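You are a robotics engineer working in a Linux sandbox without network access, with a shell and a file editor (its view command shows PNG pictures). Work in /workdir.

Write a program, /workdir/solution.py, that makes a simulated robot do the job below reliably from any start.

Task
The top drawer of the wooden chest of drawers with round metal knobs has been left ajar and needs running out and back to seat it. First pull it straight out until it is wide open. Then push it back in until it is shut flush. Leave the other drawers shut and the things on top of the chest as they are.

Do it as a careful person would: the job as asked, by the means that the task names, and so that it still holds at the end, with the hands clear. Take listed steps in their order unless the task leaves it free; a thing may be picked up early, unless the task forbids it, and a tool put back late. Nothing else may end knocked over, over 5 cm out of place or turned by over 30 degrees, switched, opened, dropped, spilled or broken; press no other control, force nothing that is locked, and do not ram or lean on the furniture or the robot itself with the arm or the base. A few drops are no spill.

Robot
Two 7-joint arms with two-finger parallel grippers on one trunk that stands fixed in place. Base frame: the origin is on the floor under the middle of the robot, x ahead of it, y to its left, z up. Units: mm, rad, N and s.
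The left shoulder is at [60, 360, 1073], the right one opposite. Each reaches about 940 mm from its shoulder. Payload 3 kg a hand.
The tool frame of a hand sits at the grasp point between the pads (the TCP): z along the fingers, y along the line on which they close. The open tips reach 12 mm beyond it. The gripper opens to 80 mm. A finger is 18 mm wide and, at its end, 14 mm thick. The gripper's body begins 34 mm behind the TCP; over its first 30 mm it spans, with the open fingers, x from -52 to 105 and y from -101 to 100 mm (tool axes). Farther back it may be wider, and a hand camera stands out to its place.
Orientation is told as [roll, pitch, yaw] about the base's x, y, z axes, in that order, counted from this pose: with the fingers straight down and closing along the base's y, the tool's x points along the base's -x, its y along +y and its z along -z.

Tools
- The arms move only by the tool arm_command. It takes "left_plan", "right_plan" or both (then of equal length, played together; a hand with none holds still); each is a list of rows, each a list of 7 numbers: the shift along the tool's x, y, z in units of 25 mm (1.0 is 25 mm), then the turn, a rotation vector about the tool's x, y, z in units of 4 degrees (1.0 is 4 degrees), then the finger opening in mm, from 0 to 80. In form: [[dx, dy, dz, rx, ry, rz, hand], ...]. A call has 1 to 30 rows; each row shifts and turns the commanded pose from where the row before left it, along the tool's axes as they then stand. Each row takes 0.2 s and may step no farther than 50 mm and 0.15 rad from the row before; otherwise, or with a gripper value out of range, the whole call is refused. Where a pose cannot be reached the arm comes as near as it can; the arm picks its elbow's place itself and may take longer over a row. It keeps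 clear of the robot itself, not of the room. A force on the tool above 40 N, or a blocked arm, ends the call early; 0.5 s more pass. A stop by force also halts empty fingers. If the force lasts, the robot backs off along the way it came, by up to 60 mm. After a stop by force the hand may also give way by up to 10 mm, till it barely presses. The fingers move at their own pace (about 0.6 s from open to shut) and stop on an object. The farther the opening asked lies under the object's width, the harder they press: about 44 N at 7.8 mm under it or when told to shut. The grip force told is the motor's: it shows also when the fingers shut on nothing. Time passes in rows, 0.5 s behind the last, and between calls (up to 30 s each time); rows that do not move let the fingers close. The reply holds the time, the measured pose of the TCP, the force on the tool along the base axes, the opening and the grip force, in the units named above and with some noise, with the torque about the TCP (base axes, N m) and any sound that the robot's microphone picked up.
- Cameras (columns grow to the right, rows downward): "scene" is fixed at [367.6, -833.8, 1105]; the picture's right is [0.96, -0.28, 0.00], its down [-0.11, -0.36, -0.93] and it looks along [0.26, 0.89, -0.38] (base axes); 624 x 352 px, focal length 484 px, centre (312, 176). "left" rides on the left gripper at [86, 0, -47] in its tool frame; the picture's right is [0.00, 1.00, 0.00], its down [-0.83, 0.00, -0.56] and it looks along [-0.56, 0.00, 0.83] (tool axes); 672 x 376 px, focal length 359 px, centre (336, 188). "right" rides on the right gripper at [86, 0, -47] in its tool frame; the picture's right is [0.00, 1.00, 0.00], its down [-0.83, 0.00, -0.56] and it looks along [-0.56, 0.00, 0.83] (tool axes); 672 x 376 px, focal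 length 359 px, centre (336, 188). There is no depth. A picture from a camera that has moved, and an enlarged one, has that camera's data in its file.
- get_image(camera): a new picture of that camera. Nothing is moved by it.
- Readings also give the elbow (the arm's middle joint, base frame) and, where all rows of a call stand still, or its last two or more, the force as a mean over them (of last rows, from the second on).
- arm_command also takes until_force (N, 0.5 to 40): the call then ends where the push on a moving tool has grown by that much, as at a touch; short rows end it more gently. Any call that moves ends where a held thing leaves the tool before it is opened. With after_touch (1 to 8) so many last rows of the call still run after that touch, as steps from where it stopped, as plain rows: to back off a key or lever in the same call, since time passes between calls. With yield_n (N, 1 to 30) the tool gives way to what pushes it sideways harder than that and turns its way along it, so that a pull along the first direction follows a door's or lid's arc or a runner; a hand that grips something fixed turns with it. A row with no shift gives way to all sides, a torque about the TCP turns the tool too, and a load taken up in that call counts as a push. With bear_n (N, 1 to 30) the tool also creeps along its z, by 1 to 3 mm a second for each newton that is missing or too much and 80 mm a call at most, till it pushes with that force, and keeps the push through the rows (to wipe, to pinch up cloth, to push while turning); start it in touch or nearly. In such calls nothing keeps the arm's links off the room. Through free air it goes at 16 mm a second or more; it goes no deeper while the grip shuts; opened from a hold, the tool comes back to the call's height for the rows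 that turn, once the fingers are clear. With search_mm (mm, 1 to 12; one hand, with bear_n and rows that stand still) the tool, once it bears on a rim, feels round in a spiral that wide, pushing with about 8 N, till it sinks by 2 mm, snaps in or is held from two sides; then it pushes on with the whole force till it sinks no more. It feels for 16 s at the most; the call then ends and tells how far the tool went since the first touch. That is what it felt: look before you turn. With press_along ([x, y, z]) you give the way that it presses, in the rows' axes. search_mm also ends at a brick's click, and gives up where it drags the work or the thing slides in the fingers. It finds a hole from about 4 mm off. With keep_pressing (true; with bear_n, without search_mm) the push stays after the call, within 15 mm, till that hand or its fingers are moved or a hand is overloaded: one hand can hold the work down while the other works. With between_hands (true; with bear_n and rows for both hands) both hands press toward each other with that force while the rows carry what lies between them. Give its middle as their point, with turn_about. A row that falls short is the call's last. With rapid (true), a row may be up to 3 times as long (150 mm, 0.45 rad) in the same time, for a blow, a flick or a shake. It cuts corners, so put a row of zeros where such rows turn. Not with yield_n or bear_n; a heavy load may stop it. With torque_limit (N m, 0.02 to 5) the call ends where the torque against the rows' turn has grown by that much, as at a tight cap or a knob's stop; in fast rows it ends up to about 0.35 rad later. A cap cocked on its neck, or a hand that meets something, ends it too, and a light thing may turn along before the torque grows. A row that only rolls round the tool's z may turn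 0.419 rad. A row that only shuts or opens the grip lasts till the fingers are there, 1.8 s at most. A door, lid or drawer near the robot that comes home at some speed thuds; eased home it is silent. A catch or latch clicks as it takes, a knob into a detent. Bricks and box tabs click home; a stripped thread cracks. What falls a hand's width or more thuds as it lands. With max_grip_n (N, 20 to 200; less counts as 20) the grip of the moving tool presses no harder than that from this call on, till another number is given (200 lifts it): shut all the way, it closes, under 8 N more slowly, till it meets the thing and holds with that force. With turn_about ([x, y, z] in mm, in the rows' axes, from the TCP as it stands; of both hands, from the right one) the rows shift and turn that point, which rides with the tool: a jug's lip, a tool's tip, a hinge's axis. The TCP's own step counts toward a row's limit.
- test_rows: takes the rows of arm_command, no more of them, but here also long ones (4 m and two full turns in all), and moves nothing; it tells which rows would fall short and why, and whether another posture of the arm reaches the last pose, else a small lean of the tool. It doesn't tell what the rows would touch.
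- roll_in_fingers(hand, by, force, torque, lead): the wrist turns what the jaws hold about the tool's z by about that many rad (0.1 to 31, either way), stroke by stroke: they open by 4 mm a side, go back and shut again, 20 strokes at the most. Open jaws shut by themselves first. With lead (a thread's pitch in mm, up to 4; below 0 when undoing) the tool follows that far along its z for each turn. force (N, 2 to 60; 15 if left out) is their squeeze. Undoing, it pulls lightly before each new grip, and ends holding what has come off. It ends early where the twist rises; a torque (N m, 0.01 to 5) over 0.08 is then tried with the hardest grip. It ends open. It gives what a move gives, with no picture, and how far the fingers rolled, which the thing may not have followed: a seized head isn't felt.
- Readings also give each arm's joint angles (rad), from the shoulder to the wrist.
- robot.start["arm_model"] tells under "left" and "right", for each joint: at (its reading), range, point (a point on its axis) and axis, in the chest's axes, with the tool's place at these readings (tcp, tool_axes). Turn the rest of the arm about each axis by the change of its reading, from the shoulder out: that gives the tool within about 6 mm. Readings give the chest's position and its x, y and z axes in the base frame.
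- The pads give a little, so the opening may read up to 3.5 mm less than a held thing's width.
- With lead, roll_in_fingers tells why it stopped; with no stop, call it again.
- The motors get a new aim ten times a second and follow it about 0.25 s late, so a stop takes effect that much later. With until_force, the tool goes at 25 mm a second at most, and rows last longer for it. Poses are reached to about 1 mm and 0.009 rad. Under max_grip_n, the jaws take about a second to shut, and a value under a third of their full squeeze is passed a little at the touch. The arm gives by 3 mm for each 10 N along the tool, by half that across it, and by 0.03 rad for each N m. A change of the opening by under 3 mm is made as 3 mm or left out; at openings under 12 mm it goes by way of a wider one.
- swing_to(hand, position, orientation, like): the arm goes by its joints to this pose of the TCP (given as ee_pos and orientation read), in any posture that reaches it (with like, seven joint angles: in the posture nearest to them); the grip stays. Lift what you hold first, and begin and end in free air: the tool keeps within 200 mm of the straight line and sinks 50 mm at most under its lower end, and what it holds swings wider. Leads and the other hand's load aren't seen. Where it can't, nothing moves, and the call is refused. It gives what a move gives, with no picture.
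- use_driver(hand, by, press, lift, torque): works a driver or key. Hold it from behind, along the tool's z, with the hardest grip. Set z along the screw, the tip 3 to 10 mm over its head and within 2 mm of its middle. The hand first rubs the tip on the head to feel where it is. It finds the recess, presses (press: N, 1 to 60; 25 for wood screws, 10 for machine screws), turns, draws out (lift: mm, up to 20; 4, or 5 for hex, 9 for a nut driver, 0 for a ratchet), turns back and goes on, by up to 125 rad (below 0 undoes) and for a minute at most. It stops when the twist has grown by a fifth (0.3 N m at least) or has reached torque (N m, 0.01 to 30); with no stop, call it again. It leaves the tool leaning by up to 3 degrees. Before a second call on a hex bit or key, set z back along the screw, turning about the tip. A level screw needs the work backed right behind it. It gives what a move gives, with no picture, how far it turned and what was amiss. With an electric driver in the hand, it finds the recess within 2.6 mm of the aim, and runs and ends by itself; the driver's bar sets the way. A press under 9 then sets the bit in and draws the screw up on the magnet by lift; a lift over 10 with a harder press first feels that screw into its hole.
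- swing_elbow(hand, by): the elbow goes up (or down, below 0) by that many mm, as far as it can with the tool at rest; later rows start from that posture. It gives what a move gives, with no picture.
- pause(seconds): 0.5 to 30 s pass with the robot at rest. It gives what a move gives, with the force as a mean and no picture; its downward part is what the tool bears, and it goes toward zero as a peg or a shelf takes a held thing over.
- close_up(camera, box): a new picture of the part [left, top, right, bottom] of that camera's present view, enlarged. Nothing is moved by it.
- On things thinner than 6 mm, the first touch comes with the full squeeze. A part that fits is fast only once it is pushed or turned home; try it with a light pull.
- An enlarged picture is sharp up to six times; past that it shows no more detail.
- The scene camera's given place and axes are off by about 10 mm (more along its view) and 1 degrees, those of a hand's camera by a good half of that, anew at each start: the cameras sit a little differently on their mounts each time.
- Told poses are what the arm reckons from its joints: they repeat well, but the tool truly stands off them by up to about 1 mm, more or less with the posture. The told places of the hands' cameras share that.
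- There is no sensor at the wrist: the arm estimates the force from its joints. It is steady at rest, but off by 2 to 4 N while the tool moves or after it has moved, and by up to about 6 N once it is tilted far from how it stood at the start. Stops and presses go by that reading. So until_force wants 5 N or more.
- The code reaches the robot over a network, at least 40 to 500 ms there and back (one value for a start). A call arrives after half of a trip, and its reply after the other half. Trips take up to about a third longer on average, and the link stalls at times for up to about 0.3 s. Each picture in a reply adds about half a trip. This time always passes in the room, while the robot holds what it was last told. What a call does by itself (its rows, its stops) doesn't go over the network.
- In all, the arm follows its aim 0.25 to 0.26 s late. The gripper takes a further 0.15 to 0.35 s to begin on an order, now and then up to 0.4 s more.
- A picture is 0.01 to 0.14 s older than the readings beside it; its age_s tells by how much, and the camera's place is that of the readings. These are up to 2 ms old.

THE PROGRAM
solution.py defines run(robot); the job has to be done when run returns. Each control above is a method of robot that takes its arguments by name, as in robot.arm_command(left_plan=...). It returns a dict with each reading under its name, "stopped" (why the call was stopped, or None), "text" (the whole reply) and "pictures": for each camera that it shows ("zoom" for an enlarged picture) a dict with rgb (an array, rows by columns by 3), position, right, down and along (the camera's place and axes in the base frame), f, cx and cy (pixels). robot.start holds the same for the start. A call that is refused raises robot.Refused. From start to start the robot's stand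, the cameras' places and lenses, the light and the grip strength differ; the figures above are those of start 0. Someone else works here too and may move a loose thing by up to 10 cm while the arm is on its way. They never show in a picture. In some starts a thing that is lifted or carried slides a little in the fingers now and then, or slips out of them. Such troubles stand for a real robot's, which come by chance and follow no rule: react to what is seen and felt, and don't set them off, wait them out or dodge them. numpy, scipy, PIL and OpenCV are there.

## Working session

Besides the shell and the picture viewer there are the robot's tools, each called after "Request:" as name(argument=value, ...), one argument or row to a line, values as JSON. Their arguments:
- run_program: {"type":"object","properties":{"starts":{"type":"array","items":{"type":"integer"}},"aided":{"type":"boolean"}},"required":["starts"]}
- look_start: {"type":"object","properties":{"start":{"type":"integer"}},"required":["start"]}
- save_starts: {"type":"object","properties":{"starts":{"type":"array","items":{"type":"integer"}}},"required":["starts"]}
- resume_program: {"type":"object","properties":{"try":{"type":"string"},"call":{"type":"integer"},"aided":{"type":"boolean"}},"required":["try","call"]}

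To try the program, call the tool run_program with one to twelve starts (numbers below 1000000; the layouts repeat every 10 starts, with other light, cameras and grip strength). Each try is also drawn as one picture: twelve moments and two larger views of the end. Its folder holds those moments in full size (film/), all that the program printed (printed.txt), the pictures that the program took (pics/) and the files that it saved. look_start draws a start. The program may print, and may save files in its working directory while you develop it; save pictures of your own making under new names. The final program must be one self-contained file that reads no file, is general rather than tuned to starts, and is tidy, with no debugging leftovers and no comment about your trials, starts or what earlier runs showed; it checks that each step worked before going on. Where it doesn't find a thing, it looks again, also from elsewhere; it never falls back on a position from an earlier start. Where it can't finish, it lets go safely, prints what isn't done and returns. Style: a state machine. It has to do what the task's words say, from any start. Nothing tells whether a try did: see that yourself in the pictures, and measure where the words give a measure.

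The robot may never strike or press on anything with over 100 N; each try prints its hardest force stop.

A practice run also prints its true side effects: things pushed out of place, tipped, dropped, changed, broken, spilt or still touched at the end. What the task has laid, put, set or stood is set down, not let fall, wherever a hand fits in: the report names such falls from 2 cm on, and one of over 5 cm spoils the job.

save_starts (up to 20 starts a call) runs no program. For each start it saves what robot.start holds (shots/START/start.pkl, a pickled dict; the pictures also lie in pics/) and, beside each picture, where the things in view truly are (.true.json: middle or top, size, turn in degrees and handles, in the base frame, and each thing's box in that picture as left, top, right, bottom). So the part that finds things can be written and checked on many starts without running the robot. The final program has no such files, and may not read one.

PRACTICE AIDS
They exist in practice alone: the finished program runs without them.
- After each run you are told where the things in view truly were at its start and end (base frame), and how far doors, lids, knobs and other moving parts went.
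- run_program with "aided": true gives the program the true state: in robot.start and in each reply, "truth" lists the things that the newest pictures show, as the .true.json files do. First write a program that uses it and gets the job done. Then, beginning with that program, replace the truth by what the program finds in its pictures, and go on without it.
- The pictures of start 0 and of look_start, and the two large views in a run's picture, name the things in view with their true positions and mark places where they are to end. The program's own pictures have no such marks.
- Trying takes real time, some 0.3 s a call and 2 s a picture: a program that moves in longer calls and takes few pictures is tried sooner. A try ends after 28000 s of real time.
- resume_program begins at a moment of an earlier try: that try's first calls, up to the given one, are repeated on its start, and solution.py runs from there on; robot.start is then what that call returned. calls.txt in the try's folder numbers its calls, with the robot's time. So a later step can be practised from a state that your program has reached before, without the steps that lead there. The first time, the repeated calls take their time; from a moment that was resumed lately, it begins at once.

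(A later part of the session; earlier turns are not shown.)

```bash
cd /workdir && cat dev/v3.py
```

```text
"""Runs the ajar top drawer of a chest all the way out, then back in until it is flush.

The hand cameras find the chest by its columns of metal knobs. One hand grips a
knob of the top drawer behind its rim and pulls until the drawer stands against
its end stop. It then grips the rim and pushes until the drawer is home; a last
look measures that it is flush.

Lengths are in mm and forces in N, in the base frame. A pose is (position, axes).
"""

import itertools
from dataclasses import dataclass, replace
from enum import Enum, auto

import cv2
import numpy as np
from scipy.optimize import least_squares
from scipy.spatial.transform import Rotation

HANDS = ("left", "right")
MIRROR = {"left": 1, "right": -1}
SHOULDER = np.array([60.0, 360.0, 1073.0])
UP = np.array([0.0, 0.0, 1.0])
FINGERS_DOWN = np.diag([-1.0, 1.0, -1.0])
OPEN, SHUT = 80, 0

# Places and headings (degrees) of the left hand; the right hand mirrors them.
PARK = ((450, 450, 950), 0)
LOOKOUTS = (((470, 230, 960), 0), PARK, ((430, 480, 950), 40), ((480, 270, 1000), -30), ((380, 540, 950), 75))
LOOK_TILT = 15

# The tilt keeps the gripper's body off the drawer front, the lean keeps the wrist off its limits.
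GRASP_TILT, GRASP_LEAN = 45, 30
BEST_SIDE_OFFSET = 300
ARM_REACH = 880
ROOM_TO_OPEN = 360
ELBOW_LIFT = 50

# Where the fingers' edges sit behind the knob's rim, as a height above its axis in radii.
BEST_SEAT, SEAT_TOLERANCE = 0.36, 0.08
LOWEST_SEAT, HIGHEST_SEAT = 0.2, 0.6
FINGER_EDGE = 8
FEEL_FOR_FRONT = 18
MOST_GRASPS = 10

# Close looks, as the wrist's roll (degrees) and the knob's place in the tool frame.
SIGHTING_LOOKS = ((0, (-70, 0, 90)), (-60, (0, 0, 140)), (0, (40, 0, 100)), (0, (-35, 0, 50)),
                  (-30, (-20, 0, 110)), (0, (0, 40, 120)), (0, (0, -40, 120)))
MEASURING_LOOKS = ((0, (40, 0, 100)), (0, (50, 0, 130)), (0, (40, 40, 110)), (0, (40, -40, 110)))

STROKE, STROKE_STEP = 50, 2.5
TOUCH_FORCE = 6
END_STOP_FORCE = 10
HARDEST_FORCE = 35
SIDE_FORCE_ALLOWED = 10
SIDE_GIVE = 0.12
TRIAL_TRAVEL = 5
LEAST_TRAVEL = 50
LONGEST_TRAVEL = 700
FLUSH = 4


class Trouble(Exception):
    """The job cannot go on."""


# ---------------------------------------------------------------------- geometry

def unit(vector):
    return vector / np.linalg.norm(vector, axis=-1, keepdims=True)


def mirrored(hand, place):
    return np.asarray(place, float) * [1, MIRROR[hand], 1]


def tool_axes(heading, tilt, lean=0.0, roll=0.0):
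    """Fingers tilted from straight down toward a heading (rad), then leaning about it (degrees)."""
    turn = Rotation.from_euler("ZXY", [heading, -np.radians(lean), -np.radians(tilt)])
    return turn.as_matrix() @ FINGERS_DOWN @ Rotation.from_euler("z", roll, degrees=True).as_matrix()


def lookout_pose(hand, lookout):
    place, heading = lookout
    return mirrored(hand, place), tool_axes(np.radians(heading) * MIRROR[hand], LOOK_TILT)


def gap_between(start, goal):
    """The distance and the angle between two poses."""
    return np.linalg.norm(goal[0] - start[0]), Rotation.from_matrix(start[1].T @ goal[1]).magnitude()


def rows_between(start, goal, count, opening):
    """Command rows that lead straight from one pose to another."""
    turn = Rotation.from_matrix(start[1].T @ goal[1]).as_rotvec() / count
    shift = start[1].T @ (goal[0] - start[0]) / count
    return [np.r_[Rotation.from_rotvec(-turn * i).apply(shift) / 25, np.degrees(turn) / 4, opening].tolist()
            for i in range(count)]


def meeting_point(origins, rays):
    across = np.eye(3) - rays[:, :, None] * rays[:, None, :]
    return np.linalg.solve(across.sum(axis=0), np.einsum("nij,nj->i", across, origins))


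@dataclass
class Chest:
    """The chest's front as two columns of knobs; row 0 belongs to the top drawer."""

    origin: np.ndarray
    heading: float
    spacing: float
    opening: float
    heights: np.ndarray
    diameter: float

    @property
    def out(self):
        return -np.array([np.cos(self.heading), np.sin(self.heading), 0.0])

    @property
    def leftward(self):
        return np.array([-np.sin(self.heading), np.cos(self.heading), 0.0])

    def knob(self, row, column):
        """The middle of a knob's head; the column is 1 on the left and -1 on the right."""
        middle = np.r_[self.origin, self.heights[row]] + self.out * self.opening * (row == 0)
        return middle + self.leftward * column * self.spacing / 2


# ------------------------------------------------------------------------ vision

class View:
    """A hand camera's picture. Warmth is high on wood, lit or shaded, and low on metal."""

    def __init__(self, hand, picture):
        self.hand = hand
        self.position = np.array(picture["position"], float)
        self.axes = np.array([picture[key] for key in ("right", "down", "along")], float).T
        self.focal = float(picture["f"])
        self.centre = np.array([picture["cx"], picture["cy"]], float) - 0.5
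        rgb = cv2.GaussianBlur(np.asarray(picture["rgb"], np.float32), (0, 0), 1.0) + 4
        self.warmth = np.log(rgb[..., 0] / rgb[..., 1])

    def placed(self, mount):
        """The camera's true place and axes, given the shift and turn on its mount."""
        return self.position + self.axes @ mount[:3], self.axes @ Rotation.from_rotvec(mount[3:]).as_matrix()

    def pixels(self, points, mount):
        position, axes = self.placed(mount)
        local = (points - position) @ axes
        return self.centre + self.focal * local[..., :2] / np.maximum(local[..., 2:], 1.0)

    def rays(self, pixels):
        return unit(np.c_[(pixels - self.centre) / self.focal, np.ones(len(pixels))]) @ self.axes.T


def metal_spots(view):
    """Roundish grey spots surrounded by wood, as (ray, angular size)."""
    coded = np.clip(view.warmth * 200 + 80, 0, 255).astype(np.uint8)
    wood = (cv2.medianBlur(coded, 91).astype(np.float32) - 80) / 200
    grey = (wood - view.warmth > 0.08).astype(np.uint8)
    grey = cv2.morphologyEx(grey, cv2.MORPH_OPEN, np.ones((3, 3), np.uint8))
    count, labels, stats, _ = cv2.connectedComponentsWithStats(grey)
    height, width = grey.shape
    spots = []
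    for label in sorted(range(1, count), key=lambda i: -stats[i, cv2.CC_STAT_AREA]):
        left, top, wide, high, area = stats[label]
        if area < 20 or min(left, top, width - left - wide, height - top - high) < 1:
            continue
        box = np.s_[max(top - 6, 0):top + high + 6, max(left - 6, 0):left + wide + 6]
        inside = (labels[box] == label).astype(np.uint8)
        ring = cv2.dilate(inside, np.ones((11, 11), np.uint8)) > cv2.dilate(inside, np.ones((5, 5), np.uint8))
        around = view.warmth[box][ring]
        if np.median(around) < 0.1 or np.mean(np.abs(around - np.median(around)) < 0.06) < 0.7:
            continue
        rows, columns = np.nonzero(inside)
        rays = view.rays(np.c_[columns + box[1].start, rows + box[0].start])
        ray = unit(rays.mean(axis=0))
        minor, major = 4 * np.sqrt(np.abs(np.linalg.eigvalsh(np.cov(rays.T))[1:]))
        is_stem = any(np.linalg.norm(ray - head) < 1.2 * size for head, size in spots)
        if major < 2.5 * minor and not is_stem:
            spots.append((ray, major))
    return spots


def triangulate_knobs(views):
    """Places and diameters of the knob-sized spots on which several views agree."""
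    spots = [(index, view.position, *spot) for index, view in enumerate(views) for spot in metal_spots(view)]
    if not spots:
        return []
    source, origins, rays, sizes = map(np.array, zip(*spots))
    too_parallel = np.cos(0.12)
    guesses = []
    for pair in map(list, itertools.combinations(range(len(spots)), 2)):
        if source[pair[0]] == source[pair[1]] or rays[pair[0]] @ rays[pair[1]] > too_parallel:
            continue
        offsets = meeting_point(origins[pair], rays[pair]) - origins
        distances = np.linalg.norm(offsets, axis=1) + 1e-6
        diameters = sizes * distances
        diameter = diameters[pair].mean()
        miss = np.linalg.norm(offsets - rays * distances[:, None], axis=1) / (12 + 0.025 * distances)
        agreement = 1 - miss ** 2 - (np.log(diameters / diameter) / 0.4) ** 2
        if 18 < diameter < 60 and agreement[pair].min() > 0.3:
            guesses.append((np.maximum(agreement, 0), diameter))
    knobs, unused = [], np.ones(len(spots))
    while guesses:
        agreement, diameter = max(guesses, key=lambda guess: guess[0] @ unused)
        if agreement @ unused < 1.2:
            break
        used = agreement * unused > 0
        unused[used] = 0
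        if (rays[used] @ rays[used].T).min() < too_parallel:
            knobs.append((meeting_point(origins[used], rays[used]), diameter))
    return knobs


def find_chest(views):
    """A rough model of the chest, if columns of knobs show with the top row standing proud."""
    found = triangulate_knobs(views)
    if not found:
        return None
    knobs, diameters = map(np.array, zip(*found))
    best, best_count = None, 3
    for one, other in itertools.combinations(knobs, 2):
        middle, spacing = (one + other) / 2, np.linalg.norm(one - other)
        if abs(one[2] - other[2]) > 30 or not 150 < spacing < 1000:
            continue
        inward = unit(np.cross(one - other, UP))
        inward *= np.sign(inward @ middle)
        proud = (middle - knobs) @ inward
        in_column = np.abs(np.abs((knobs - middle) @ np.cross(UP, inward)) - spacing / 2) < 30
        member = in_column & (proud > -30) & (proud < 250)
        heights = []
        for height in sorted(knobs[member, 2], reverse=True):
            if not heights or heights[-1] - height > 60:
                heights.append(height)
        if member.sum() <= best_count or heights[0] < middle[2] + 80:
            continue
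        top = member & (knobs[:, 2] > heights[0] - 60)
        opening = proud[top].mean() - np.median(proud[member & ~top])
        if opening > 15:
            best_count = member.sum()
            best = Chest(middle[:2], np.arctan2(inward[1], inward[0]), spacing, opening,
                         np.array(heights), np.median(diameters[member]))
    return best


def find_head(view, mount, chest, expected, leeway):
    """The pixel in the middle of a knob's head within leeway of where it is expected, or None.

    The picture is redrawn as if it looked straight at the knob, with the stem
    pointing down, and the head's oval outline is matched in that patch.
    """
    offset = expected - view.placed(mount)[0]
    sight = unit(offset)
    facing = -sight @ chest.out
    if facing < 0.25:
        return None
    sideways = unit(np.cross(chest.out + 1e-3 * UP, sight))
    stemward = np.cross(sideways, sight)
    step = chest.diameter / 50
    half, reach = 38, int(leeway / step)
    ticks = np.arange(-half - reach, half + reach + 1) * step
    pixels = view.pixels(expected + ticks[None, :, None] * sideways + ticks[:, None, None] * stemward, mount)
    patch = cv2.remap(view.warmth, pixels.astype(np.float32), None, cv2.INTER_LINEAR, borderValue=np.nan)
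    if np.isnan(patch[half + reach, half + reach]):
        return None
    metal = np.nan_to_num(np.clip((np.nanmedian(patch) - patch) / 0.12, 0, 1), nan=0.5).astype(np.float32)

    down, across = np.mgrid[-half:half + 1, -half:half + 1]
    squash = np.sqrt(0.22 + 0.78 * facing ** 2)
    radius = np.hypot(across, down / squash)
    clear_of_stem = down < 0.75 * radius * squash
    is_sharp = chest.diameter * view.focal / np.linalg.norm(offset) > 30
    best, best_score = None, 0.45 if is_sharp else 0.3
    for size in range(20, 33):
        inner = clear_of_stem * (radius < size) * (radius > size - 6)
        outer = clear_of_stem * (radius >= size) * (radius < size + 6)
        outline = (inner / inner.sum() - outer / outer.sum()).astype(np.float32)
        _, score, _, (x, y) = cv2.minMaxLoc(cv2.matchTemplate(metal, outline, cv2.TM_CCORR))
        if score > best_score and 0 < min(x, y) and max(x, y) < 2 * reach:
            best, best_score = pixels[y + half, x + half], score
    return best


def adjust(chest, mounts, views, leeway):
    """Fits the chest and the cameras' mounts to the knobs in all the views.

    Returns both, and the (view, row, column) of each sighting that the fit explains.
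    """
    sightings = []
    for view, row, column in itertools.product(views, range(len(chest.heights)), (1, -1)):
        knob = chest.knob(row, column)
        pixel = find_head(view, mounts[view.hand], chest, knob, leeway)
        if pixel is not None:
            noise = 0.6 + 0.6 * view.focal / np.linalg.norm(knob - view.position)
            sightings.append((view, row, column, pixel, noise))

    def unpack(x):
        fitted = replace(chest, origin=x[12:14], heading=x[14], spacing=x[15], opening=x[16], heights=x[17:])
        return fitted, {"left": x[:6], "right": x[6:12]}

    def misses(x):
        fitted, placed = unpack(x)
        return np.reshape([(view.pixels(fitted.knob(row, column), placed[view.hand]) - pixel) / noise
                           for view, row, column, pixel, noise in sightings], (-1, 2))

    start = np.r_[mounts["left"], mounts["right"], chest.origin, chest.heading, chest.spacing,
                  chest.opening, chest.heights]
    usual = np.r_[np.zeros(12), start[12:]]
    spread = np.r_[([6.0] * 3 + [0.012] * 3) * 2, 40, 40, 0.1, 40, 40, [40] * len(chest.heights)]
    x = least_squares(lambda x: np.r_[misses(x).ravel(), (x - usual) / spread], start,
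                      x_scale=spread, loss="soft_l1").x
    explained = [sighting[:3] for sighting, miss in zip(sightings, misses(x)) if np.linalg.norm(miss) < 2.5]
    return *unpack(x), explained


def measure_opening(view, mount, chest, column):
    """How far the top drawer stands open, from a slanting look at its knob, or None."""
    expected = chest.knob(0, column)
    pixel = find_head(view, mount, chest, expected, leeway=30)
    if pixel is None:
        return None
    changes = np.arange(-60, 60, 0.25)
    misses = np.linalg.norm(view.pixels(expected + chest.out * changes[:, None], mount) - pixel, axis=1)
    return chest.opening + changes[misses.argmin()] if misses.min() < 12 else None


# -------------------------------------------------------------------------- arms

class Arms:
    """The robot's controls, with the newest readings kept at hand."""

    def __init__(self, robot):
        self.robot = robot
        self.reading = robot.start

    def pose(self, hand):
        turn = Rotation.from_euler("xyz", self.reading[f"{hand}_orientation"]).as_matrix()
        return self.position(hand), turn @ FINGERS_DOWN

    def position(self, hand):
        return np.array(self.reading[f"{hand}_ee_pos"], float)

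    def force(self, hand):
        return np.array(self.reading[f"{hand}_force"], float)

    def width(self, hand):
        return self.reading[f"{hand}_grip_width"]

    def met_own_body(self):
        return "robot's body" in (self.reading["stopped"] or "")

    def is_at(self, hand, goal, within):
< truncated lines 357-379 >
...e(self, goals):
        """Travels through free air; after a stop it feels its way once more."""
        if not self.travel(goals) and not self.travel(goals, until_force=10):
            raise Trouble("something is in the arm's way")

    def swing(self, hand, goal, posture):
        """Goes by the joints to a pose in a posture like the given one; tells whether it arrived."""
        orientation = Rotation.from_matrix(goal[1] @ FINGERS_DOWN).as_euler("xyz")
        try:
            self.reading = self.robot.swing_to(hand=hand, position=goal[0].tolist(),
                                               orientation=orientation.tolist(), like=posture)
        except self.robot.Refused:
            return False
        return self.is_at(hand, goal, within=15)

    def lift_elbow(self, hand):
        self.reading = self.robot.swing_elbow(hand=hand, by=ELBOW_LIFT)

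    def can_follow(self, hand, poses):
        legs = zip([self.pose(hand), *poses], poses)
        rows = [row for start, goal in legs for row in rows_between(start, goal, 30 // len(poses), OPEN)]
        return "fall short" not in self.robot.test_rows(**{f"{hand}_plan": rows})["text"]

    def set_fingers(self, hand, opening):
        for _ in range(2):
            if self.play({hand: [[0] * 6 + [opening]]}):
                return

    def shift(self, hand, by, step, opening, **guards):
        """Shifts a hand in rows of so many mm; tells whether it ran to the end."""
        position, axes = self.pose(hand)
        count = max(1, round(np.linalg.norm(by) / step))
        return self.play({hand: rows_between((position, axes), (position + by, axes), count, opening)}, **guards)


# --------------------------------------------------------------------------- job

class State(Enum):
    SURVEY = auto()
    TAKE_STAND = auto()
    SIGHT = auto()
    GRASP = auto()
    SEAT = auto()
    PULL = auto()
    PUSH = auto()
    INSPECT = auto()
    WITHDRAW = auto()
    DONE = auto()


class Ending(Enum):
    """Why the drawer stopped running."""

    END_STOP = auto()
    KNOB_LOST = auto()
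    OUT_OF_REACH = auto()


class DrawerJob:
    """The state machine: each state's method does its step, checks it and names the next state."""

    def __init__(self, robot):
        self.arms = Arms(robot)
        self.views = [View(hand, robot.start["pictures"][hand]) for hand in HANDS]
        self.mounts = {hand: np.zeros(6) for hand in HANDS}
        self.chest = None
        self.stands = []
        self.hand = self.column = self.side = None
        self.is_low = False
        self.force_at_rest = np.zeros(3)
        self.running_force = None
        self.grasps = 0
        self.rim = self.ajar = self.widest = 0.0
        self.pull_is_over = self.was_wide_open = self.is_flush = False
        self.troubles = []

    def run(self):
        steps = {State.SURVEY: self.survey, State.TAKE_STAND: self.take_stand, State.SIGHT: self.sight,
                 State.GRASP: self.grasp, State.SEAT: self.seat_fingers, State.PULL: self.pull,
                 State.PUSH: self.push, State.INSPECT: self.inspect, State.WITHDRAW: self.withdraw}
        state = State.SURVEY
        while state is not State.DONE:
            try:
                state = steps[state]()
            except (Trouble, self.arms.robot.Refused) as trouble:
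                self.troubles.append(str(trouble))
                state = State.DONE if state is State.WITHDRAW else State.WITHDRAW
        self.report()

    # States

    def survey(self):
        """Looks from one lookout after another until the chest's knobs are found."""
        for visited, lookout in enumerate(LOOKOUTS, start=1):
            self.arms.move({hand: lookout_pose(hand, lookout) for hand in HANDS})
            self.views += [self.arms.look(hand) for hand in HANDS]
            chest = find_chest(self.views) if visited > 1 else None
            if chest is None:
                continue
            chest, mounts, _ = adjust(chest, self.mounts, self.views, leeway=30)
            chest, mounts, sightings = adjust(chest, mounts, self.views, leeway=12)
            if sum(row == 0 for _, row, _ in sightings) >= 3 and len(sightings) >= 8:
                self.chest, self.mounts = chest, mounts
                self.stands = self.rank_stands()
                return State.TAKE_STAND
        raise Trouble("no chest with its top drawer ajar was found")

    def take_stand(self):
        """Brings a hand before a knob, in a posture from which it can run the drawer out and in."""
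        self.rise()
        if not self.stands:
            raise Trouble("no hand can take a knob and run the drawer all the way")
        self.hand = None
        self.arms.move({hand: lookout_pose(hand, PARK) for hand in HANDS})
        self.hand, self.column, self.side = self.stands.pop(0)
        chest, axes = self.chest, self.grasp_axes()
        self.arms.move({self.hand: (self.knob() + chest.out * 150 + UP * 240, tool_axes(chest.heading, LOOK_TILT))})
        self.views.append(self.arms.look(self.hand))
        self.is_low = True
        if self.arms.swing(self.hand, (self.knob() + chest.out * 180 + UP * 40, axes), self.low_elbow_posture()):
            if self.stroke_is_in_reach():
                return State.SIGHT
        return State.TAKE_STAND

    def sight(self):
        """Pins the knob down, and the camera on its mount, by close looks from several sides."""
        close_views = []
        for look in SIGHTING_LOOKS:
            close_views.append(self.look_at_knob(*look))
            self.chest, self.mounts, sightings = adjust(self.chest, self.mounts, self.views + close_views, leeway=12)
            if sum((view, 0, self.column) in sightings for view in close_views) >= 4:
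                self.ajar = self.widest = self.chest.opening
                return State.GRASP if self.stroke_is_in_reach() else State.TAKE_STAND
        return State.TAKE_STAND

    def grasp(self):
        """Closes on the rim of the knob's head. Held this low, the hand passes under the chest's top."""
        if self.grasps == MOST_GRASPS:
            raise Trouble("the drawer could not be run any farther by its knob")
        self.grasps += 1
        self.let_go()
        self.arms.move({self.hand: (self.knob() + self.chest.out * 35, self.grasp_axes())})
        self.grip_at(0)
        self.rim = self.arms.width(self.hand)
        if not 0.75 < self.rim / self.chest.diameter < 1.4:
            return State.INSPECT
        return State.PUSH if self.pull_is_over else State.SEAT

    def seat_fingers(self):
        """Grips higher, so that the fingers' edges lie behind the rim and a pull cannot strip them off."""
        height = FINGER_EDGE + BEST_SEAT * self.rim / 2
        for _ in range(4):
            self.grip_at(height)
            if abs(BEST_SEAT - self.seat()) < SEAT_TOLERANCE:
                return State.PULL
            height += (BEST_SEAT - self.seat()) * self.rim / 2
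        return State.INSPECT

    def pull(self):
        """Pulls the drawer straight out to its end stop."""
        ending = self.run_drawer(self.chest.out)
        if ending is Ending.KNOB_LOST or self.chest.opening < self.ajar + LEAST_TRAVEL:
            return State.INSPECT
        self.pull_is_over, self.running_force = True, None
        self.widest = self.chest.opening
        self.was_wide_open = ending is Ending.END_STOP
        if not self.was_wide_open:
            self.troubles.append(f"the arm could not follow the drawer beyond {self.widest:.0f} mm")
        return State.GRASP

    def push(self):
        """Eases the drawer in and presses it home."""
        self.run_drawer(-self.chest.out)
        return State.INSPECT

    def inspect(self):
        """Lets go and measures where the drawer stands."""
        self.let_go()
        for look in MEASURING_LOOKS:
            opening = measure_opening(self.look_at_knob(*look), self.mounts[self.hand], self.chest, self.column)
            if opening is not None:
                self.chest.opening = opening
                self.is_flush = self.pull_is_over and opening < FLUSH
                return State.WITHDRAW if self.is_flush else State.GRASP
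        raise Trouble("the knob could not be found again")

    def withdraw(self):
        """Leaves the hand open and clear of the chest."""
        self.rise()
        return State.DONE

    def report(self):
        if self.was_wide_open:
            print(f"The top drawer was pulled out to its end stop, about {self.widest:.0f} mm.")
        else:
            print("Not done: the top drawer was not pulled wide open.")
        if self.is_flush:
            print(f"It is shut, {self.chest.opening:+.1f} mm from the plane of the other drawers as measured.")
        else:
            print("Not done: the top drawer was not seen shut flush.")
        for trouble in self.troubles:
            print(f"Trouble: {trouble}.")

    # Placing the hand

    def knob(self):
        return self.chest.knob(0, self.column)

    def grasp_axes(self, roll=0):
        return tool_axes(self.chest.heading, GRASP_TILT, GRASP_LEAN * self.side, roll * self.side)

    def rank_stands(self):
        """Each (hand, column, side of the shoulder on which the knob runs), the handiest first."""
        stands = []
        for hand, column in itertools.product(HANDS, (1, -1)):
            offset = self.chest.knob(0, column) - mirrored(hand, SHOULDER)
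            aside = offset @ self.chest.leftward
            overreach = max(0.0, np.linalg.norm(offset) - ARM_REACH)
            if overreach < 100:
                cost = abs(abs(aside) - BEST_SIDE_OFFSET) + 10 * overreach
                stands.append((cost, hand, column, 1 if aside > 0 else -1))
        return [stand[1:] for stand in sorted(stands)]

    def low_elbow_posture(self):
        """Joint angles with the elbow lowered on the knob's side, so that the wrist can tilt forward.

        The forearm is rolled so that its bulge passes over the robot's stand.
        """
        inward = -self.side * MIRROR[self.hand]
        shoulder = 1.8 * inward - float(self.chest.heading) * MIRROR[self.hand]
        return [shoulder, 1.2, -0.95 * inward, 2.3, -0.55 * inward, 0.15, 1.42 * inward]

    def stroke_is_in_reach(self):
        openings = (self.chest.opening, ROOM_TO_OPEN, -FEEL_FOR_FRONT)
        places = [replace(self.chest, opening=opening).knob(0, self.column) for opening in openings]
        return self.arms.can_follow(self.hand, [(place, self.grasp_axes()) for place in places])

    def look_at_knob(self, roll, place_in_tool):
        axes = self.grasp_axes(roll)
        self.arms.move({self.hand: (self.knob() - axes @ place_in_tool, axes)})
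        return self.arms.look(self.hand)

    def grip_at(self, height):
        """Sets the open fingertips against the front, so far above the knob's axis, and shuts them."""
        self.let_go()
        axes, out = self.grasp_axes(), self.chest.out
        upward = unit(out * (out @ axes[:, 2]) - axes[:, 2])
        self.arms.move({self.hand: (self.knob() + upward * height, axes)})
        self.force_at_rest = self.arms.force(self.hand)
        self.arms.shift(self.hand, -out * FEEL_FOR_FRONT, 2, OPEN, until_force=TOUCH_FORCE)
        self.arms.set_fingers(self.hand, SHUT)

    def seat(self):
        """How high the fingers sit on the knob's head, told by the chord that they span."""
        return np.sqrt(max(0.0, 1 - (self.arms.width(self.hand) / self.rim) ** 2))

    def holds_knob(self):
        return self.seat() < HIGHEST_SEAT and (self.pull_is_over or self.seat() > LOWEST_SEAT)

    def let_go(self):
        if self.arms.width(self.hand) < OPEN - 5:
            self.arms.set_fingers(self.hand, OPEN)
        if self.arms.width(self.hand) < 1.5 * self.chest.diameter:
            raise Trouble("the fingers do not open")

    def rise(self):
        """Takes a hand that is down at the drawer back from it and up."""
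        if self.is_low:
            self.let_go()
            position, axes = self.arms.pose(self.hand)
            clear = position + self.chest.out * max(0.0, 60 - (position - self.knob()) @ self.chest.out)
            self.arms.move({self.hand: (clear, axes)})
            above = np.r_[clear[:2], self.knob()[2] + 240] + self.chest.out * 40
            self.arms.move({self.hand: (above, tool_axes(self.chest.heading, LOOK_TILT))})
            self.is_low = False

    # Running the drawer

    def run_drawer(self, way):
        """Runs the held drawer along a direction as far as it goes, and tells what ended that.

        A stop by force proves no end stop, so the drawer is tried again after each.
        """
        origin, running = self.arms.position(self.hand), False
        while self.advance(origin, way) < LONGEST_TRAVEL:
            ending = None if running else self.try_drawer(way)
            if ending is not None:
                return ending
            self.running_force, start = self.resistance(way), self.arms.position(self.hand)
            running = self.drag(way * STROKE + self.relief(way), STROKE_STEP, until_force=TOUCH_FORCE)
            running = running and self.advance(start, way) > 0.8 * STROKE
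            if not self.holds_knob():
                return Ending.KNOB_LOST
            if self.arms.met_own_body():
                self.arms.lift_elbow(self.hand)
        return Ending.OUT_OF_REACH

    def try_drawer(self, way):
        """Loads the drawer little by little. Gives None once it runs, else what holds it up."""
        limit = HARDEST_FORCE if self.running_force is None else min(self.running_force + END_STOP_FORCE, HARDEST_FORCE)
        start = self.arms.position(self.hand)
        for _ in range(20):
            self.drag(way * 2, 1)
            if not self.holds_knob():
                return Ending.KNOB_LOST
            if self.advance(start, way) > TRIAL_TRAVEL:
                return None
            if self.resistance(way) > limit:
                return Ending.END_STOP
            if self.arms.met_own_body():
                break
        return Ending.OUT_OF_REACH

    def drag(self, by, step, **guards):
        """Shifts the gripping hand and keeps track of the drawer's opening."""
        start = self.arms.position(self.hand)
        ran_to_end = self.arms.shift(self.hand, by, step, SHUT, **guards)
        self.chest.opening += self.advance(start, self.chest.out)
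        return ran_to_end

    def advance(self, start, way):
        return (self.arms.position(self.hand) - start) @ way

    def resistance(self, way):
        return -(self.arms.force(self.hand) - self.force_at_rest) @ way

    def relief(self, way):
        """A small sideways shift that gives way to what the runners push aside."""
        aside = self.arms.force(self.hand) - self.force_at_rest + self.resistance(way) * way
        excess = np.linalg.norm(aside) - SIDE_FORCE_ALLOWED
        return unit(aside) * excess * SIDE_GIVE if excess > 0 else np.zeros(3)


def run(robot):
    DrawerJob(robot).run()
```

```bash
cd /workdir && cat dev/trace.py && cat dev/t_stat.py && python3 dev/t_stat.py 'runs/020_*'
```

```text
import re
_log = open("log.txt", "w")
def _wrap(cls, name, show):
    f = getattr(cls, name)
    def g(self, *a, **k):
        r = f(self, *a, **k)
        print(name, show(self, a, k, r), file=_log, flush=True)
        return r
    setattr(cls, name, g)
np.set_printoptions(precision=1, suppress=True, linewidth=200)
def _true(s):
    for t in s.arms.reading.get("truth") or []:
        if t["name"] == "top chest drawer":
            d = s.arms.position(s.hand) - np.array(t["handles"]); d = d[np.linalg.norm(d, axis=1).argmin()]
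            return f"TRUE {t['now']} out {d @ s.chest.out:.1f} up {np.linalg.norm(d - s.chest.out * (d @ s.chest.out)):.1f}"
    return ""
for _n in ("survey", "take_stand", "sight", "grasp", "seat_fingers", "pull", "push", "inspect", "withdraw"):
    _wrap(DrawerJob, _n, lambda s, a, k, r: f"-> {r.name} t={s.arms.reading['time_s']} knob={s.chest.knob(0, s.column or 1)} hd={np.degrees(s.chest.heading):.2f} open={s.chest.opening:.1f} d={s.chest.diameter:.1f} {s.hand} {s.column} rest={s.force_at_rest} grip={s.arms.reading.get(str(s.hand)+'_gripper_force')} q={s.arms.reading.get(str(s.hand)+'_joint angles')}")
_wrap(DrawerJob, "try_drawer", lambda s, a, k, r: f"limit={(s.running_force or 25) + 10:.1f} res={s.resistance(a[0]):.1f} {r} open={s.chest.opening:.1f}")
_wrap(DrawerJob, "grip_at", lambda s, a, k, r: f"{a[0]:.1f} out={(s.arms.position(s.hand) - s.knob()) @ s.chest.out:.1f} w={s.arms.width(s.hand)} {_true(s)}")
_wrap(DrawerJob, "drag", lambda s, a, k, r: f"{np.linalg.norm(a[0]):.0f} {s.arms.position(s.hand)} F={s.arms.force(s.hand) - s.force_at_rest} w={s.arms.width(s.hand)} {_true(s)} {(s.arms.reading['stopped'] or '')[:90]} {re.findall('heard.*', s.arms.reading['text']) or ''}")
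_wrap(Arms, "lift_elbow", lambda s, a, k, r: f"{s.position(a[0])} F={s.force(a[0])} w={s.width(a[0])} q={s.reading[a[0]+'_joint angles']} {s.reading['text'][:300]!r}")
import builtins
def print(*a): builtins.print(' '.join(map(str,a)).replace("'",''))
import sys,re,glob,numpy as np
sys.path.insert(0,'dev')
from t_scan import clear2
for d in sorted(sum((glob.glob(a) for a in sys.argv[1:]),[]),key=lambda d:(d.split('_')[0],int(d.split('start')[1]))):
    L=open(d+'/log.txt').read().splitlines()
    states=[l.split()[0] for l in L if ' -> ' in l]
    g=[l for l in L if l.startswith('grasp')]
    grip=[re.search(r'grip=(\S+)',l).group(1) for l in g]
    tries=[(re.search(r'limit=(\S+) res=(\S+) (\S+) open=(\S+)',l).groups()) for l in L if l.startswith('try_drawer')]
    run=[float(t[1]) for t in tries if t[2]=='None']
    ends=[t for t in tries if t[2]!='None']
    pl=[l for l in L if l.startswith('pull')]
    clr=[round(clear2('right' if ' right ' in l else 'left',np.array(eval(l.split('q=')[1])))) for l in pl]
    stops=[re.search(r'hand\): (.{0,45})',l).group(1) for l in L if l.startswith('drag') and 'stopped' in l]
    kinds={'F40':sum('passed its' in s for s in stops),'chg':sum('changed' in s for s in stops),'blk':sum('blocked' in s for s in stops),'body':sum("robot's body" in l for l in L)}
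    seats=[re.search(r'grip_at (\S+) out=(\S+) w=(\S+)',l).groups() for l in L if l.startswith('grip_at')]
    ws=[float(re.search(r' w=(\S+)',l).group(1)) for l in L[:L.index(pl[-1])] if l.startswith('drag')] if pl else [0]
    print(d[5:],'w',[s[2] for s in seats],'out',[s[1] for s in seats],'pullw %.1f..%.1f'%(min(ws),max(ws)),'grip',grip[0] if grip else None,'run %.0f..%.0f'%((min(run),max(run)) if run else (0,0)),'ends',[(e[1],e[2][7:10],e[3]) for e in ends],'clr',clr,kinds,'' if len(states)==10 else states)
020_start60 w [34.0, 32.1, 34.0] out [-10.6, -10.9, -11.6] pullw 32.1..32.1 grip 28.6 run 16..17 ends [(29.5, END, 343.6), (26.9, END, 0.7)] clr [41] {F40: 0, chg: 2, blk: 0, body: 0} 
020_start61 w [34.1, 31.9, 34.1] out [-10.4, -10.7, -10.6] pullw 31.6..31.9 grip 42.1 run 15..17 ends [(29.5, END, 343.0), (26.9, END, -0.8)] clr [41] {F40: 0, chg: 4, blk: 0, body: 0} 
020_start62 w [34.3, 31.5, 34.0] out [-12.0, -12.1, -12.9] pullw 31.5..31.5 grip 23.0 run 14..16 ends [(30.1, END, 344.0), (26.2, END, 1.1)] clr [39] {F40: 0, chg: 2, blk: 0, body: 0} 
020_start63 w [34.0, 30.8, 34.0] out [-8.9, -9.3, -9.4] pullw 29.2..30.8 grip 26.4 run 14..17 ends [(29.1, END, 342.8), (24.3, END, -0.5)] clr [39] {F40: 0, chg: 2, blk: 0, body: 0} 
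020_start64 w [34.0, 31.8, 34.0] out [-10.7, -10.9, -11.4] pullw 31.4..31.8 grip 31.8 run 15..18 ends [(34.1, END, 344.1), (32.2, END, 1.0)] clr [63] {F40: 0, chg: 2, blk: 0, body: 0} 
020_start65 w [34.1, 31.7, 34.2] out [-9.5, -9.9, -10.1] pullw 31.5..31.7 grip 21.9 run 14..16 ends [(26.8, END, 343.5), (24.1, END, 0.4)] clr [40] {F40: 0, chg: 2, blk: 0, body: 0} 
020_start66 w [34.2, 31.0, 34.2] out [-8.6, -8.9, -9.2] pullw 30.1..31.0 grip 23.1 run 18..19 ends [(35.8, END, 343.5), (27.8, END, 0.5)] clr [44] {F40: 0, chg: 2, blk: 0, body: 0} 
020_start67 w [34.0, 31.7, 34.1] out [-11.4, -11.5, -11.7] pullw 31.4..31.7 grip 34.9 run 18..18 ends [(33.5, END, 342.9), (29.9, END, -0.1)] clr [43] {F40: 0, chg: 2, blk: 0, body: 0} 
```

```bash
cd /workdir && sed -n 345,400p dev/v3.py; awk 'length>120' dev/v3.py; python3 -m pyflakes dev/v3.py 2>&1 | head; ls runs | tail -12; ls runs/020_start60
```

```text
    def force(self, hand):
        return np.array(self.reading[f"{hand}_force"], float)

    def width(self, hand):
        return self.reading[f"{hand}_grip_width"]

    def met_own_body(self):
        return "robot's body" in (self.reading["stopped"] or "")

    def is_at(self, hand, goal, within):
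        distance, angle = gap_between(self.pose(hand), goal)
        return distance < within and angle < 0.08

    def look(self, hand):
        return View(hand, self.robot.get_image(camera=hand)["pictures"][hand])

    def play(self, plans, **guards):
        """Plays each hand's rows and tells whether they ran to their end."""
        for first in range(0, max(map(len, plans.values())), 30):
            part = {f"{hand}_plan": rows[first:first + 30] for hand, rows in plans.items()}
            self.reading = self.robot.arm_command(**part, **guards)
            if self.reading["stopped"]:
                return False
        return True

    def travel(self, goals, **guards):
        """Leads open hands straight to their poses and lets them come to rest."""
        gaps = np.array([gap_between(self.pose(hand), goal) for hand, goal in goals.items()])
        count = int((gaps / [30, 0.1]).max()) + 1
        return self.play({hand: rows_between(self.pose(hand), goal, count, OPEN) + [[0] * 6 + [OPEN]]
                          for hand, goal in goals.items()}, **guards)

    def move(self, goals):
        """Travels through free air; after a stop it feels its way once more."""
        if not self.travel(goals) and not self.travel(goals, until_force=10):
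            raise Trouble("something is in the arm's way")

    def swing(self, hand, goal, posture):
        """Goes by the joints to a pose in a posture like the given one; tells whether it arrived."""
        orientation = Rotation.from_matrix(goal[1] @ FINGERS_DOWN).as_euler("xyz")
        try:
            self.reading = self.robot.swing_to(hand=hand, position=goal[0].tolist(),
                                               orientation=orientation.tolist(), like=posture)
        except self.robot.Refused:
            return False
        return self.is_at(hand, goal, within=15)

    def lift_elbow(self, hand):
        self.reading = self.robot.swing_elbow(hand=hand, by=ELBOW_LIFT)

    def can_follow(self, hand, poses):
        legs = zip([self.pose(hand), *poses], poses)
        rows = [row for start, goal in legs for row in rows_between(start, goal, 30 // len(poses), OPEN)]
        return "fall short" not in self.robot.test_rows(**{f"{hand}_plan": rows})["text"]

python3.13: No module named pyflakes
018_start54
018_start56
018_start57
019_start54
020_start60
020_start61
020_start62
020_start63
020_start64
020_start65
020_start66
020_start67
calls.txt
film
film.png
log.txt
pics
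printed.txt
solution.py
```

Request:
run_program(
  starts=[42,56,57,54],
  aided=true,
)

```text
start 42: the program ran to its end; ended at 131 s after 73 calls; force stops 0; side effects: none; picture: runs/021_start42/film.png
truly, at the start (base frame, mm): top chest drawer middle [867.0, -350.0, 679.0], slid to 50.0 (shut 0.0, open 343.0); kitchen scale middle [928.0, 30.0, 809.0], turned -90.0 degrees; index card middle [858.0, -200.0, 800.0], turned -90.0 degrees; microfibre cloth middle [915.0, -517.0, 803.0], its own corners [[782.0, -390.0, 803.0], [787.0, -640.0, 803.0], [1039.0, -638.0, 803.0], [1035.0, -389.0, 804.0]], 100% lying open; tape measure middle [927.0, -100.0, 686.0], turned 20.0 degrees
truly, at the end (base frame, mm): top chest drawer middle [917.0, -350.0, 679.0], slid to 0.0 (shut 0.0, open 343.0); kitchen scale tare button middle [842.0, -25.0, 819.0], slid to -0.0 (shut 0.0, open 2.0); index card middle [858.0, -200.0, 800.0], turned -90.0 degrees; kitchen scale middle [928.0, 30.0, 809.0], turned -90.0 degrees; tape measure middle [977.0, -100.0, 686.0], turned 20.0 degrees
truly, parts that move: top chest drawer slides from 0 (shut) to 343 (open) mm: 50 at the start, 0 to 343 on the way, 0 at the end; kitchen scale tare button slides from 0 (shut) to 2 (open) mm: -0 at the start, -0 to -0 on the way, -0 at the end; second chest drawer slides from 0 (shut) to 343 (open) mm: 0 at the start, 0 to 0 on the way, 0 at the end
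The top drawer was pulled out to its end stop, about 342 mm.
It is shut, -0.9 mm from the plane of the other drawers as measured.

start 56: the program ran to its end; ended at 136 s after 70 calls; force stops 0; side effects: none; picture: runs/021_start56/film.png
truly, at the start (base frame, mm): top chest drawer middle [867.0, -300.0, 679.0], slid to 50.0 (shut 0.0, open 343.0); kitchen scale middle [928.0, 80.0, 809.0], turned -90.0 degrees; index card middle [858.0, -150.0, 800.0], turned -90.0 degrees
truly, at the end (base frame, mm): top chest drawer middle [917.0, -300.0, 679.0], slid to 0.0 (shut 0.0, open 343.0); kitchen scale tare button middle [842.0, 25.0, 819.0], slid to -0.0 (shut 0.0, open 2.0); index card middle [858.0, -150.0, 800.0], turned -90.0 degrees; kitchen scale middle [928.0, 80.0, 809.0], turned -90.0 degrees; tape measure middle [977.0, -50.0, 686.0], turned 20.0 degrees
truly, parts that move: top chest drawer slides from 0 (shut) to 343 (open) mm: 50 at the start, -0 to 343 on the way, 0 at the end; kitchen scale tare button slides from 0 (shut) to 2 (open) mm: -0 at the start, -0 to -0 on the way, -0 at the end; second chest drawer slides from 0 (shut) to 343 (open) mm: 0 at the start, 0 to 0 on the way, 0 at the end; dial turns from 0 (shut) to 355 (open) degrees: 0 at the start, 0 to 0 on the way, 0 at the end
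The top drawer was pulled out to its end stop, about 344 mm.
It is shut, +0.7 mm from the plane of the other drawers as measured.

start 57: the program ran to its end; ended at 162 s after 97 calls; force stops 0; side effects: none; picture: runs/021_start57/film.png
truly, at the start (base frame, mm): top chest drawer middle [817.0, -200.0, 679.0], slid to 50.0 (shut 0.0, open 343.0); index card middle [808.0, -50.0, 800.0], turned -90.0 degrees; microfibre cloth middle [865.0, -367.0, 803.0], its own corners [[732.0, -240.0, 803.0], [737.0, -490.0, 803.0], [989.0, -488.0, 803.0], [985.0, -239.0, 804.0]], 100% lying open; kitchen scale middle [878.0, 180.0, 809.0], turned -90.0 degrees; tape measure middle [877.0, 50.0, 686.0], turned 20.0 degrees; ink pad middle [1018.0, -120.0, 808.0], turned -90.0 degrees
truly, at the end (base frame, mm): top chest drawer middle [867.0, -200.0, 679.0], slid to 0.0 (shut 0.0, open 343.0); index card middle [808.0, -50.0, 800.0], turned -90.0 degrees; kitchen scale middle [878.0, 180.0, 809.0], turned -90.0 degrees; tumbler middle [838.0, -600.0, 846.0], turned 0.0 degrees; ink pad middle [1018.0, -120.0, 808.0], turned -90.0 degrees; microfibre cloth middle [865.0, -367.0, 803.0], its own corners [[732.0, -240.0, 803.0], [737.0, -490.0, 803.0], [989.0, -488.0, 803.0], [985.0, -239.0, 804.0]], 100% lying open
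truly, parts that move: top chest drawer slides from 0 (shut) to 343 (open) mm: 50 at the start, -0 to 343 on the way, 0 at the end; kitchen scale tare button slides from 0 (shut) to 2 (open) mm: -0 at the start, -0 to -0 on the way, -0 at the end; second chest drawer slides from 0 (shut) to 343 (open) mm: 0 at the start, 0 to 0 on the way, 0 at the end; dial turns from 0 (shut) to 355 (open) degrees: 0 at the start, 0 to 0 on the way, 0 at the end
The top drawer was pulled out to its end stop, about 344 mm.
It is shut, -0.4 mm from the plane of the other drawers as measured.

start 54: the program ran to its end; ended at 141 s after 74 calls; force stops 0; side effects: none; picture: runs/021_start54/film.png
truly, at the start (base frame, mm): top chest drawer middle [896.0, 401.0, 679.0], slid to 50.0 (shut 0.0, open 343.0); kitchen scale middle [670.0, 713.0, 809.0], turned -45.0 degrees; index card middle [784.0, 500.0, 800.0], turned -45.0 degrees
truly, at the end (base frame, mm): top chest drawer middle [931.0, 436.0, 679.0], slid to 0.0 (shut 0.0, open 343.0); index card middle [784.0, 500.0, 800.0], turned -45.0 degrees; kitchen scale middle [670.0, 713.0, 809.0], turned -45.0 degrees; ink pad middle [981.0, 599.0, 808.0], turned -45.0 degrees
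truly, parts that move: top chest drawer slides from 0 (shut) to 343 (open) mm: 50 at the start, 0 to 343 on the way, 0 at the end; kitchen scale tare button slides from 0 (shut) to 2 (open) mm: -0 at the start, -0 to -0 on the way, -0 at the end; second chest drawer slides from 0 (shut) to 343 (open) mm: 0 at the start, 0 to 0 on the way, 0 at the end; dial turns from 0 (shut) to 355 (open) degrees: 0 at the start, 0 to 0 on the way, 0 at the end
The top drawer was pulled out to its end stop, about 343 mm.
It is shut, -1.0 mm from the plane of the other drawers as measured.
```

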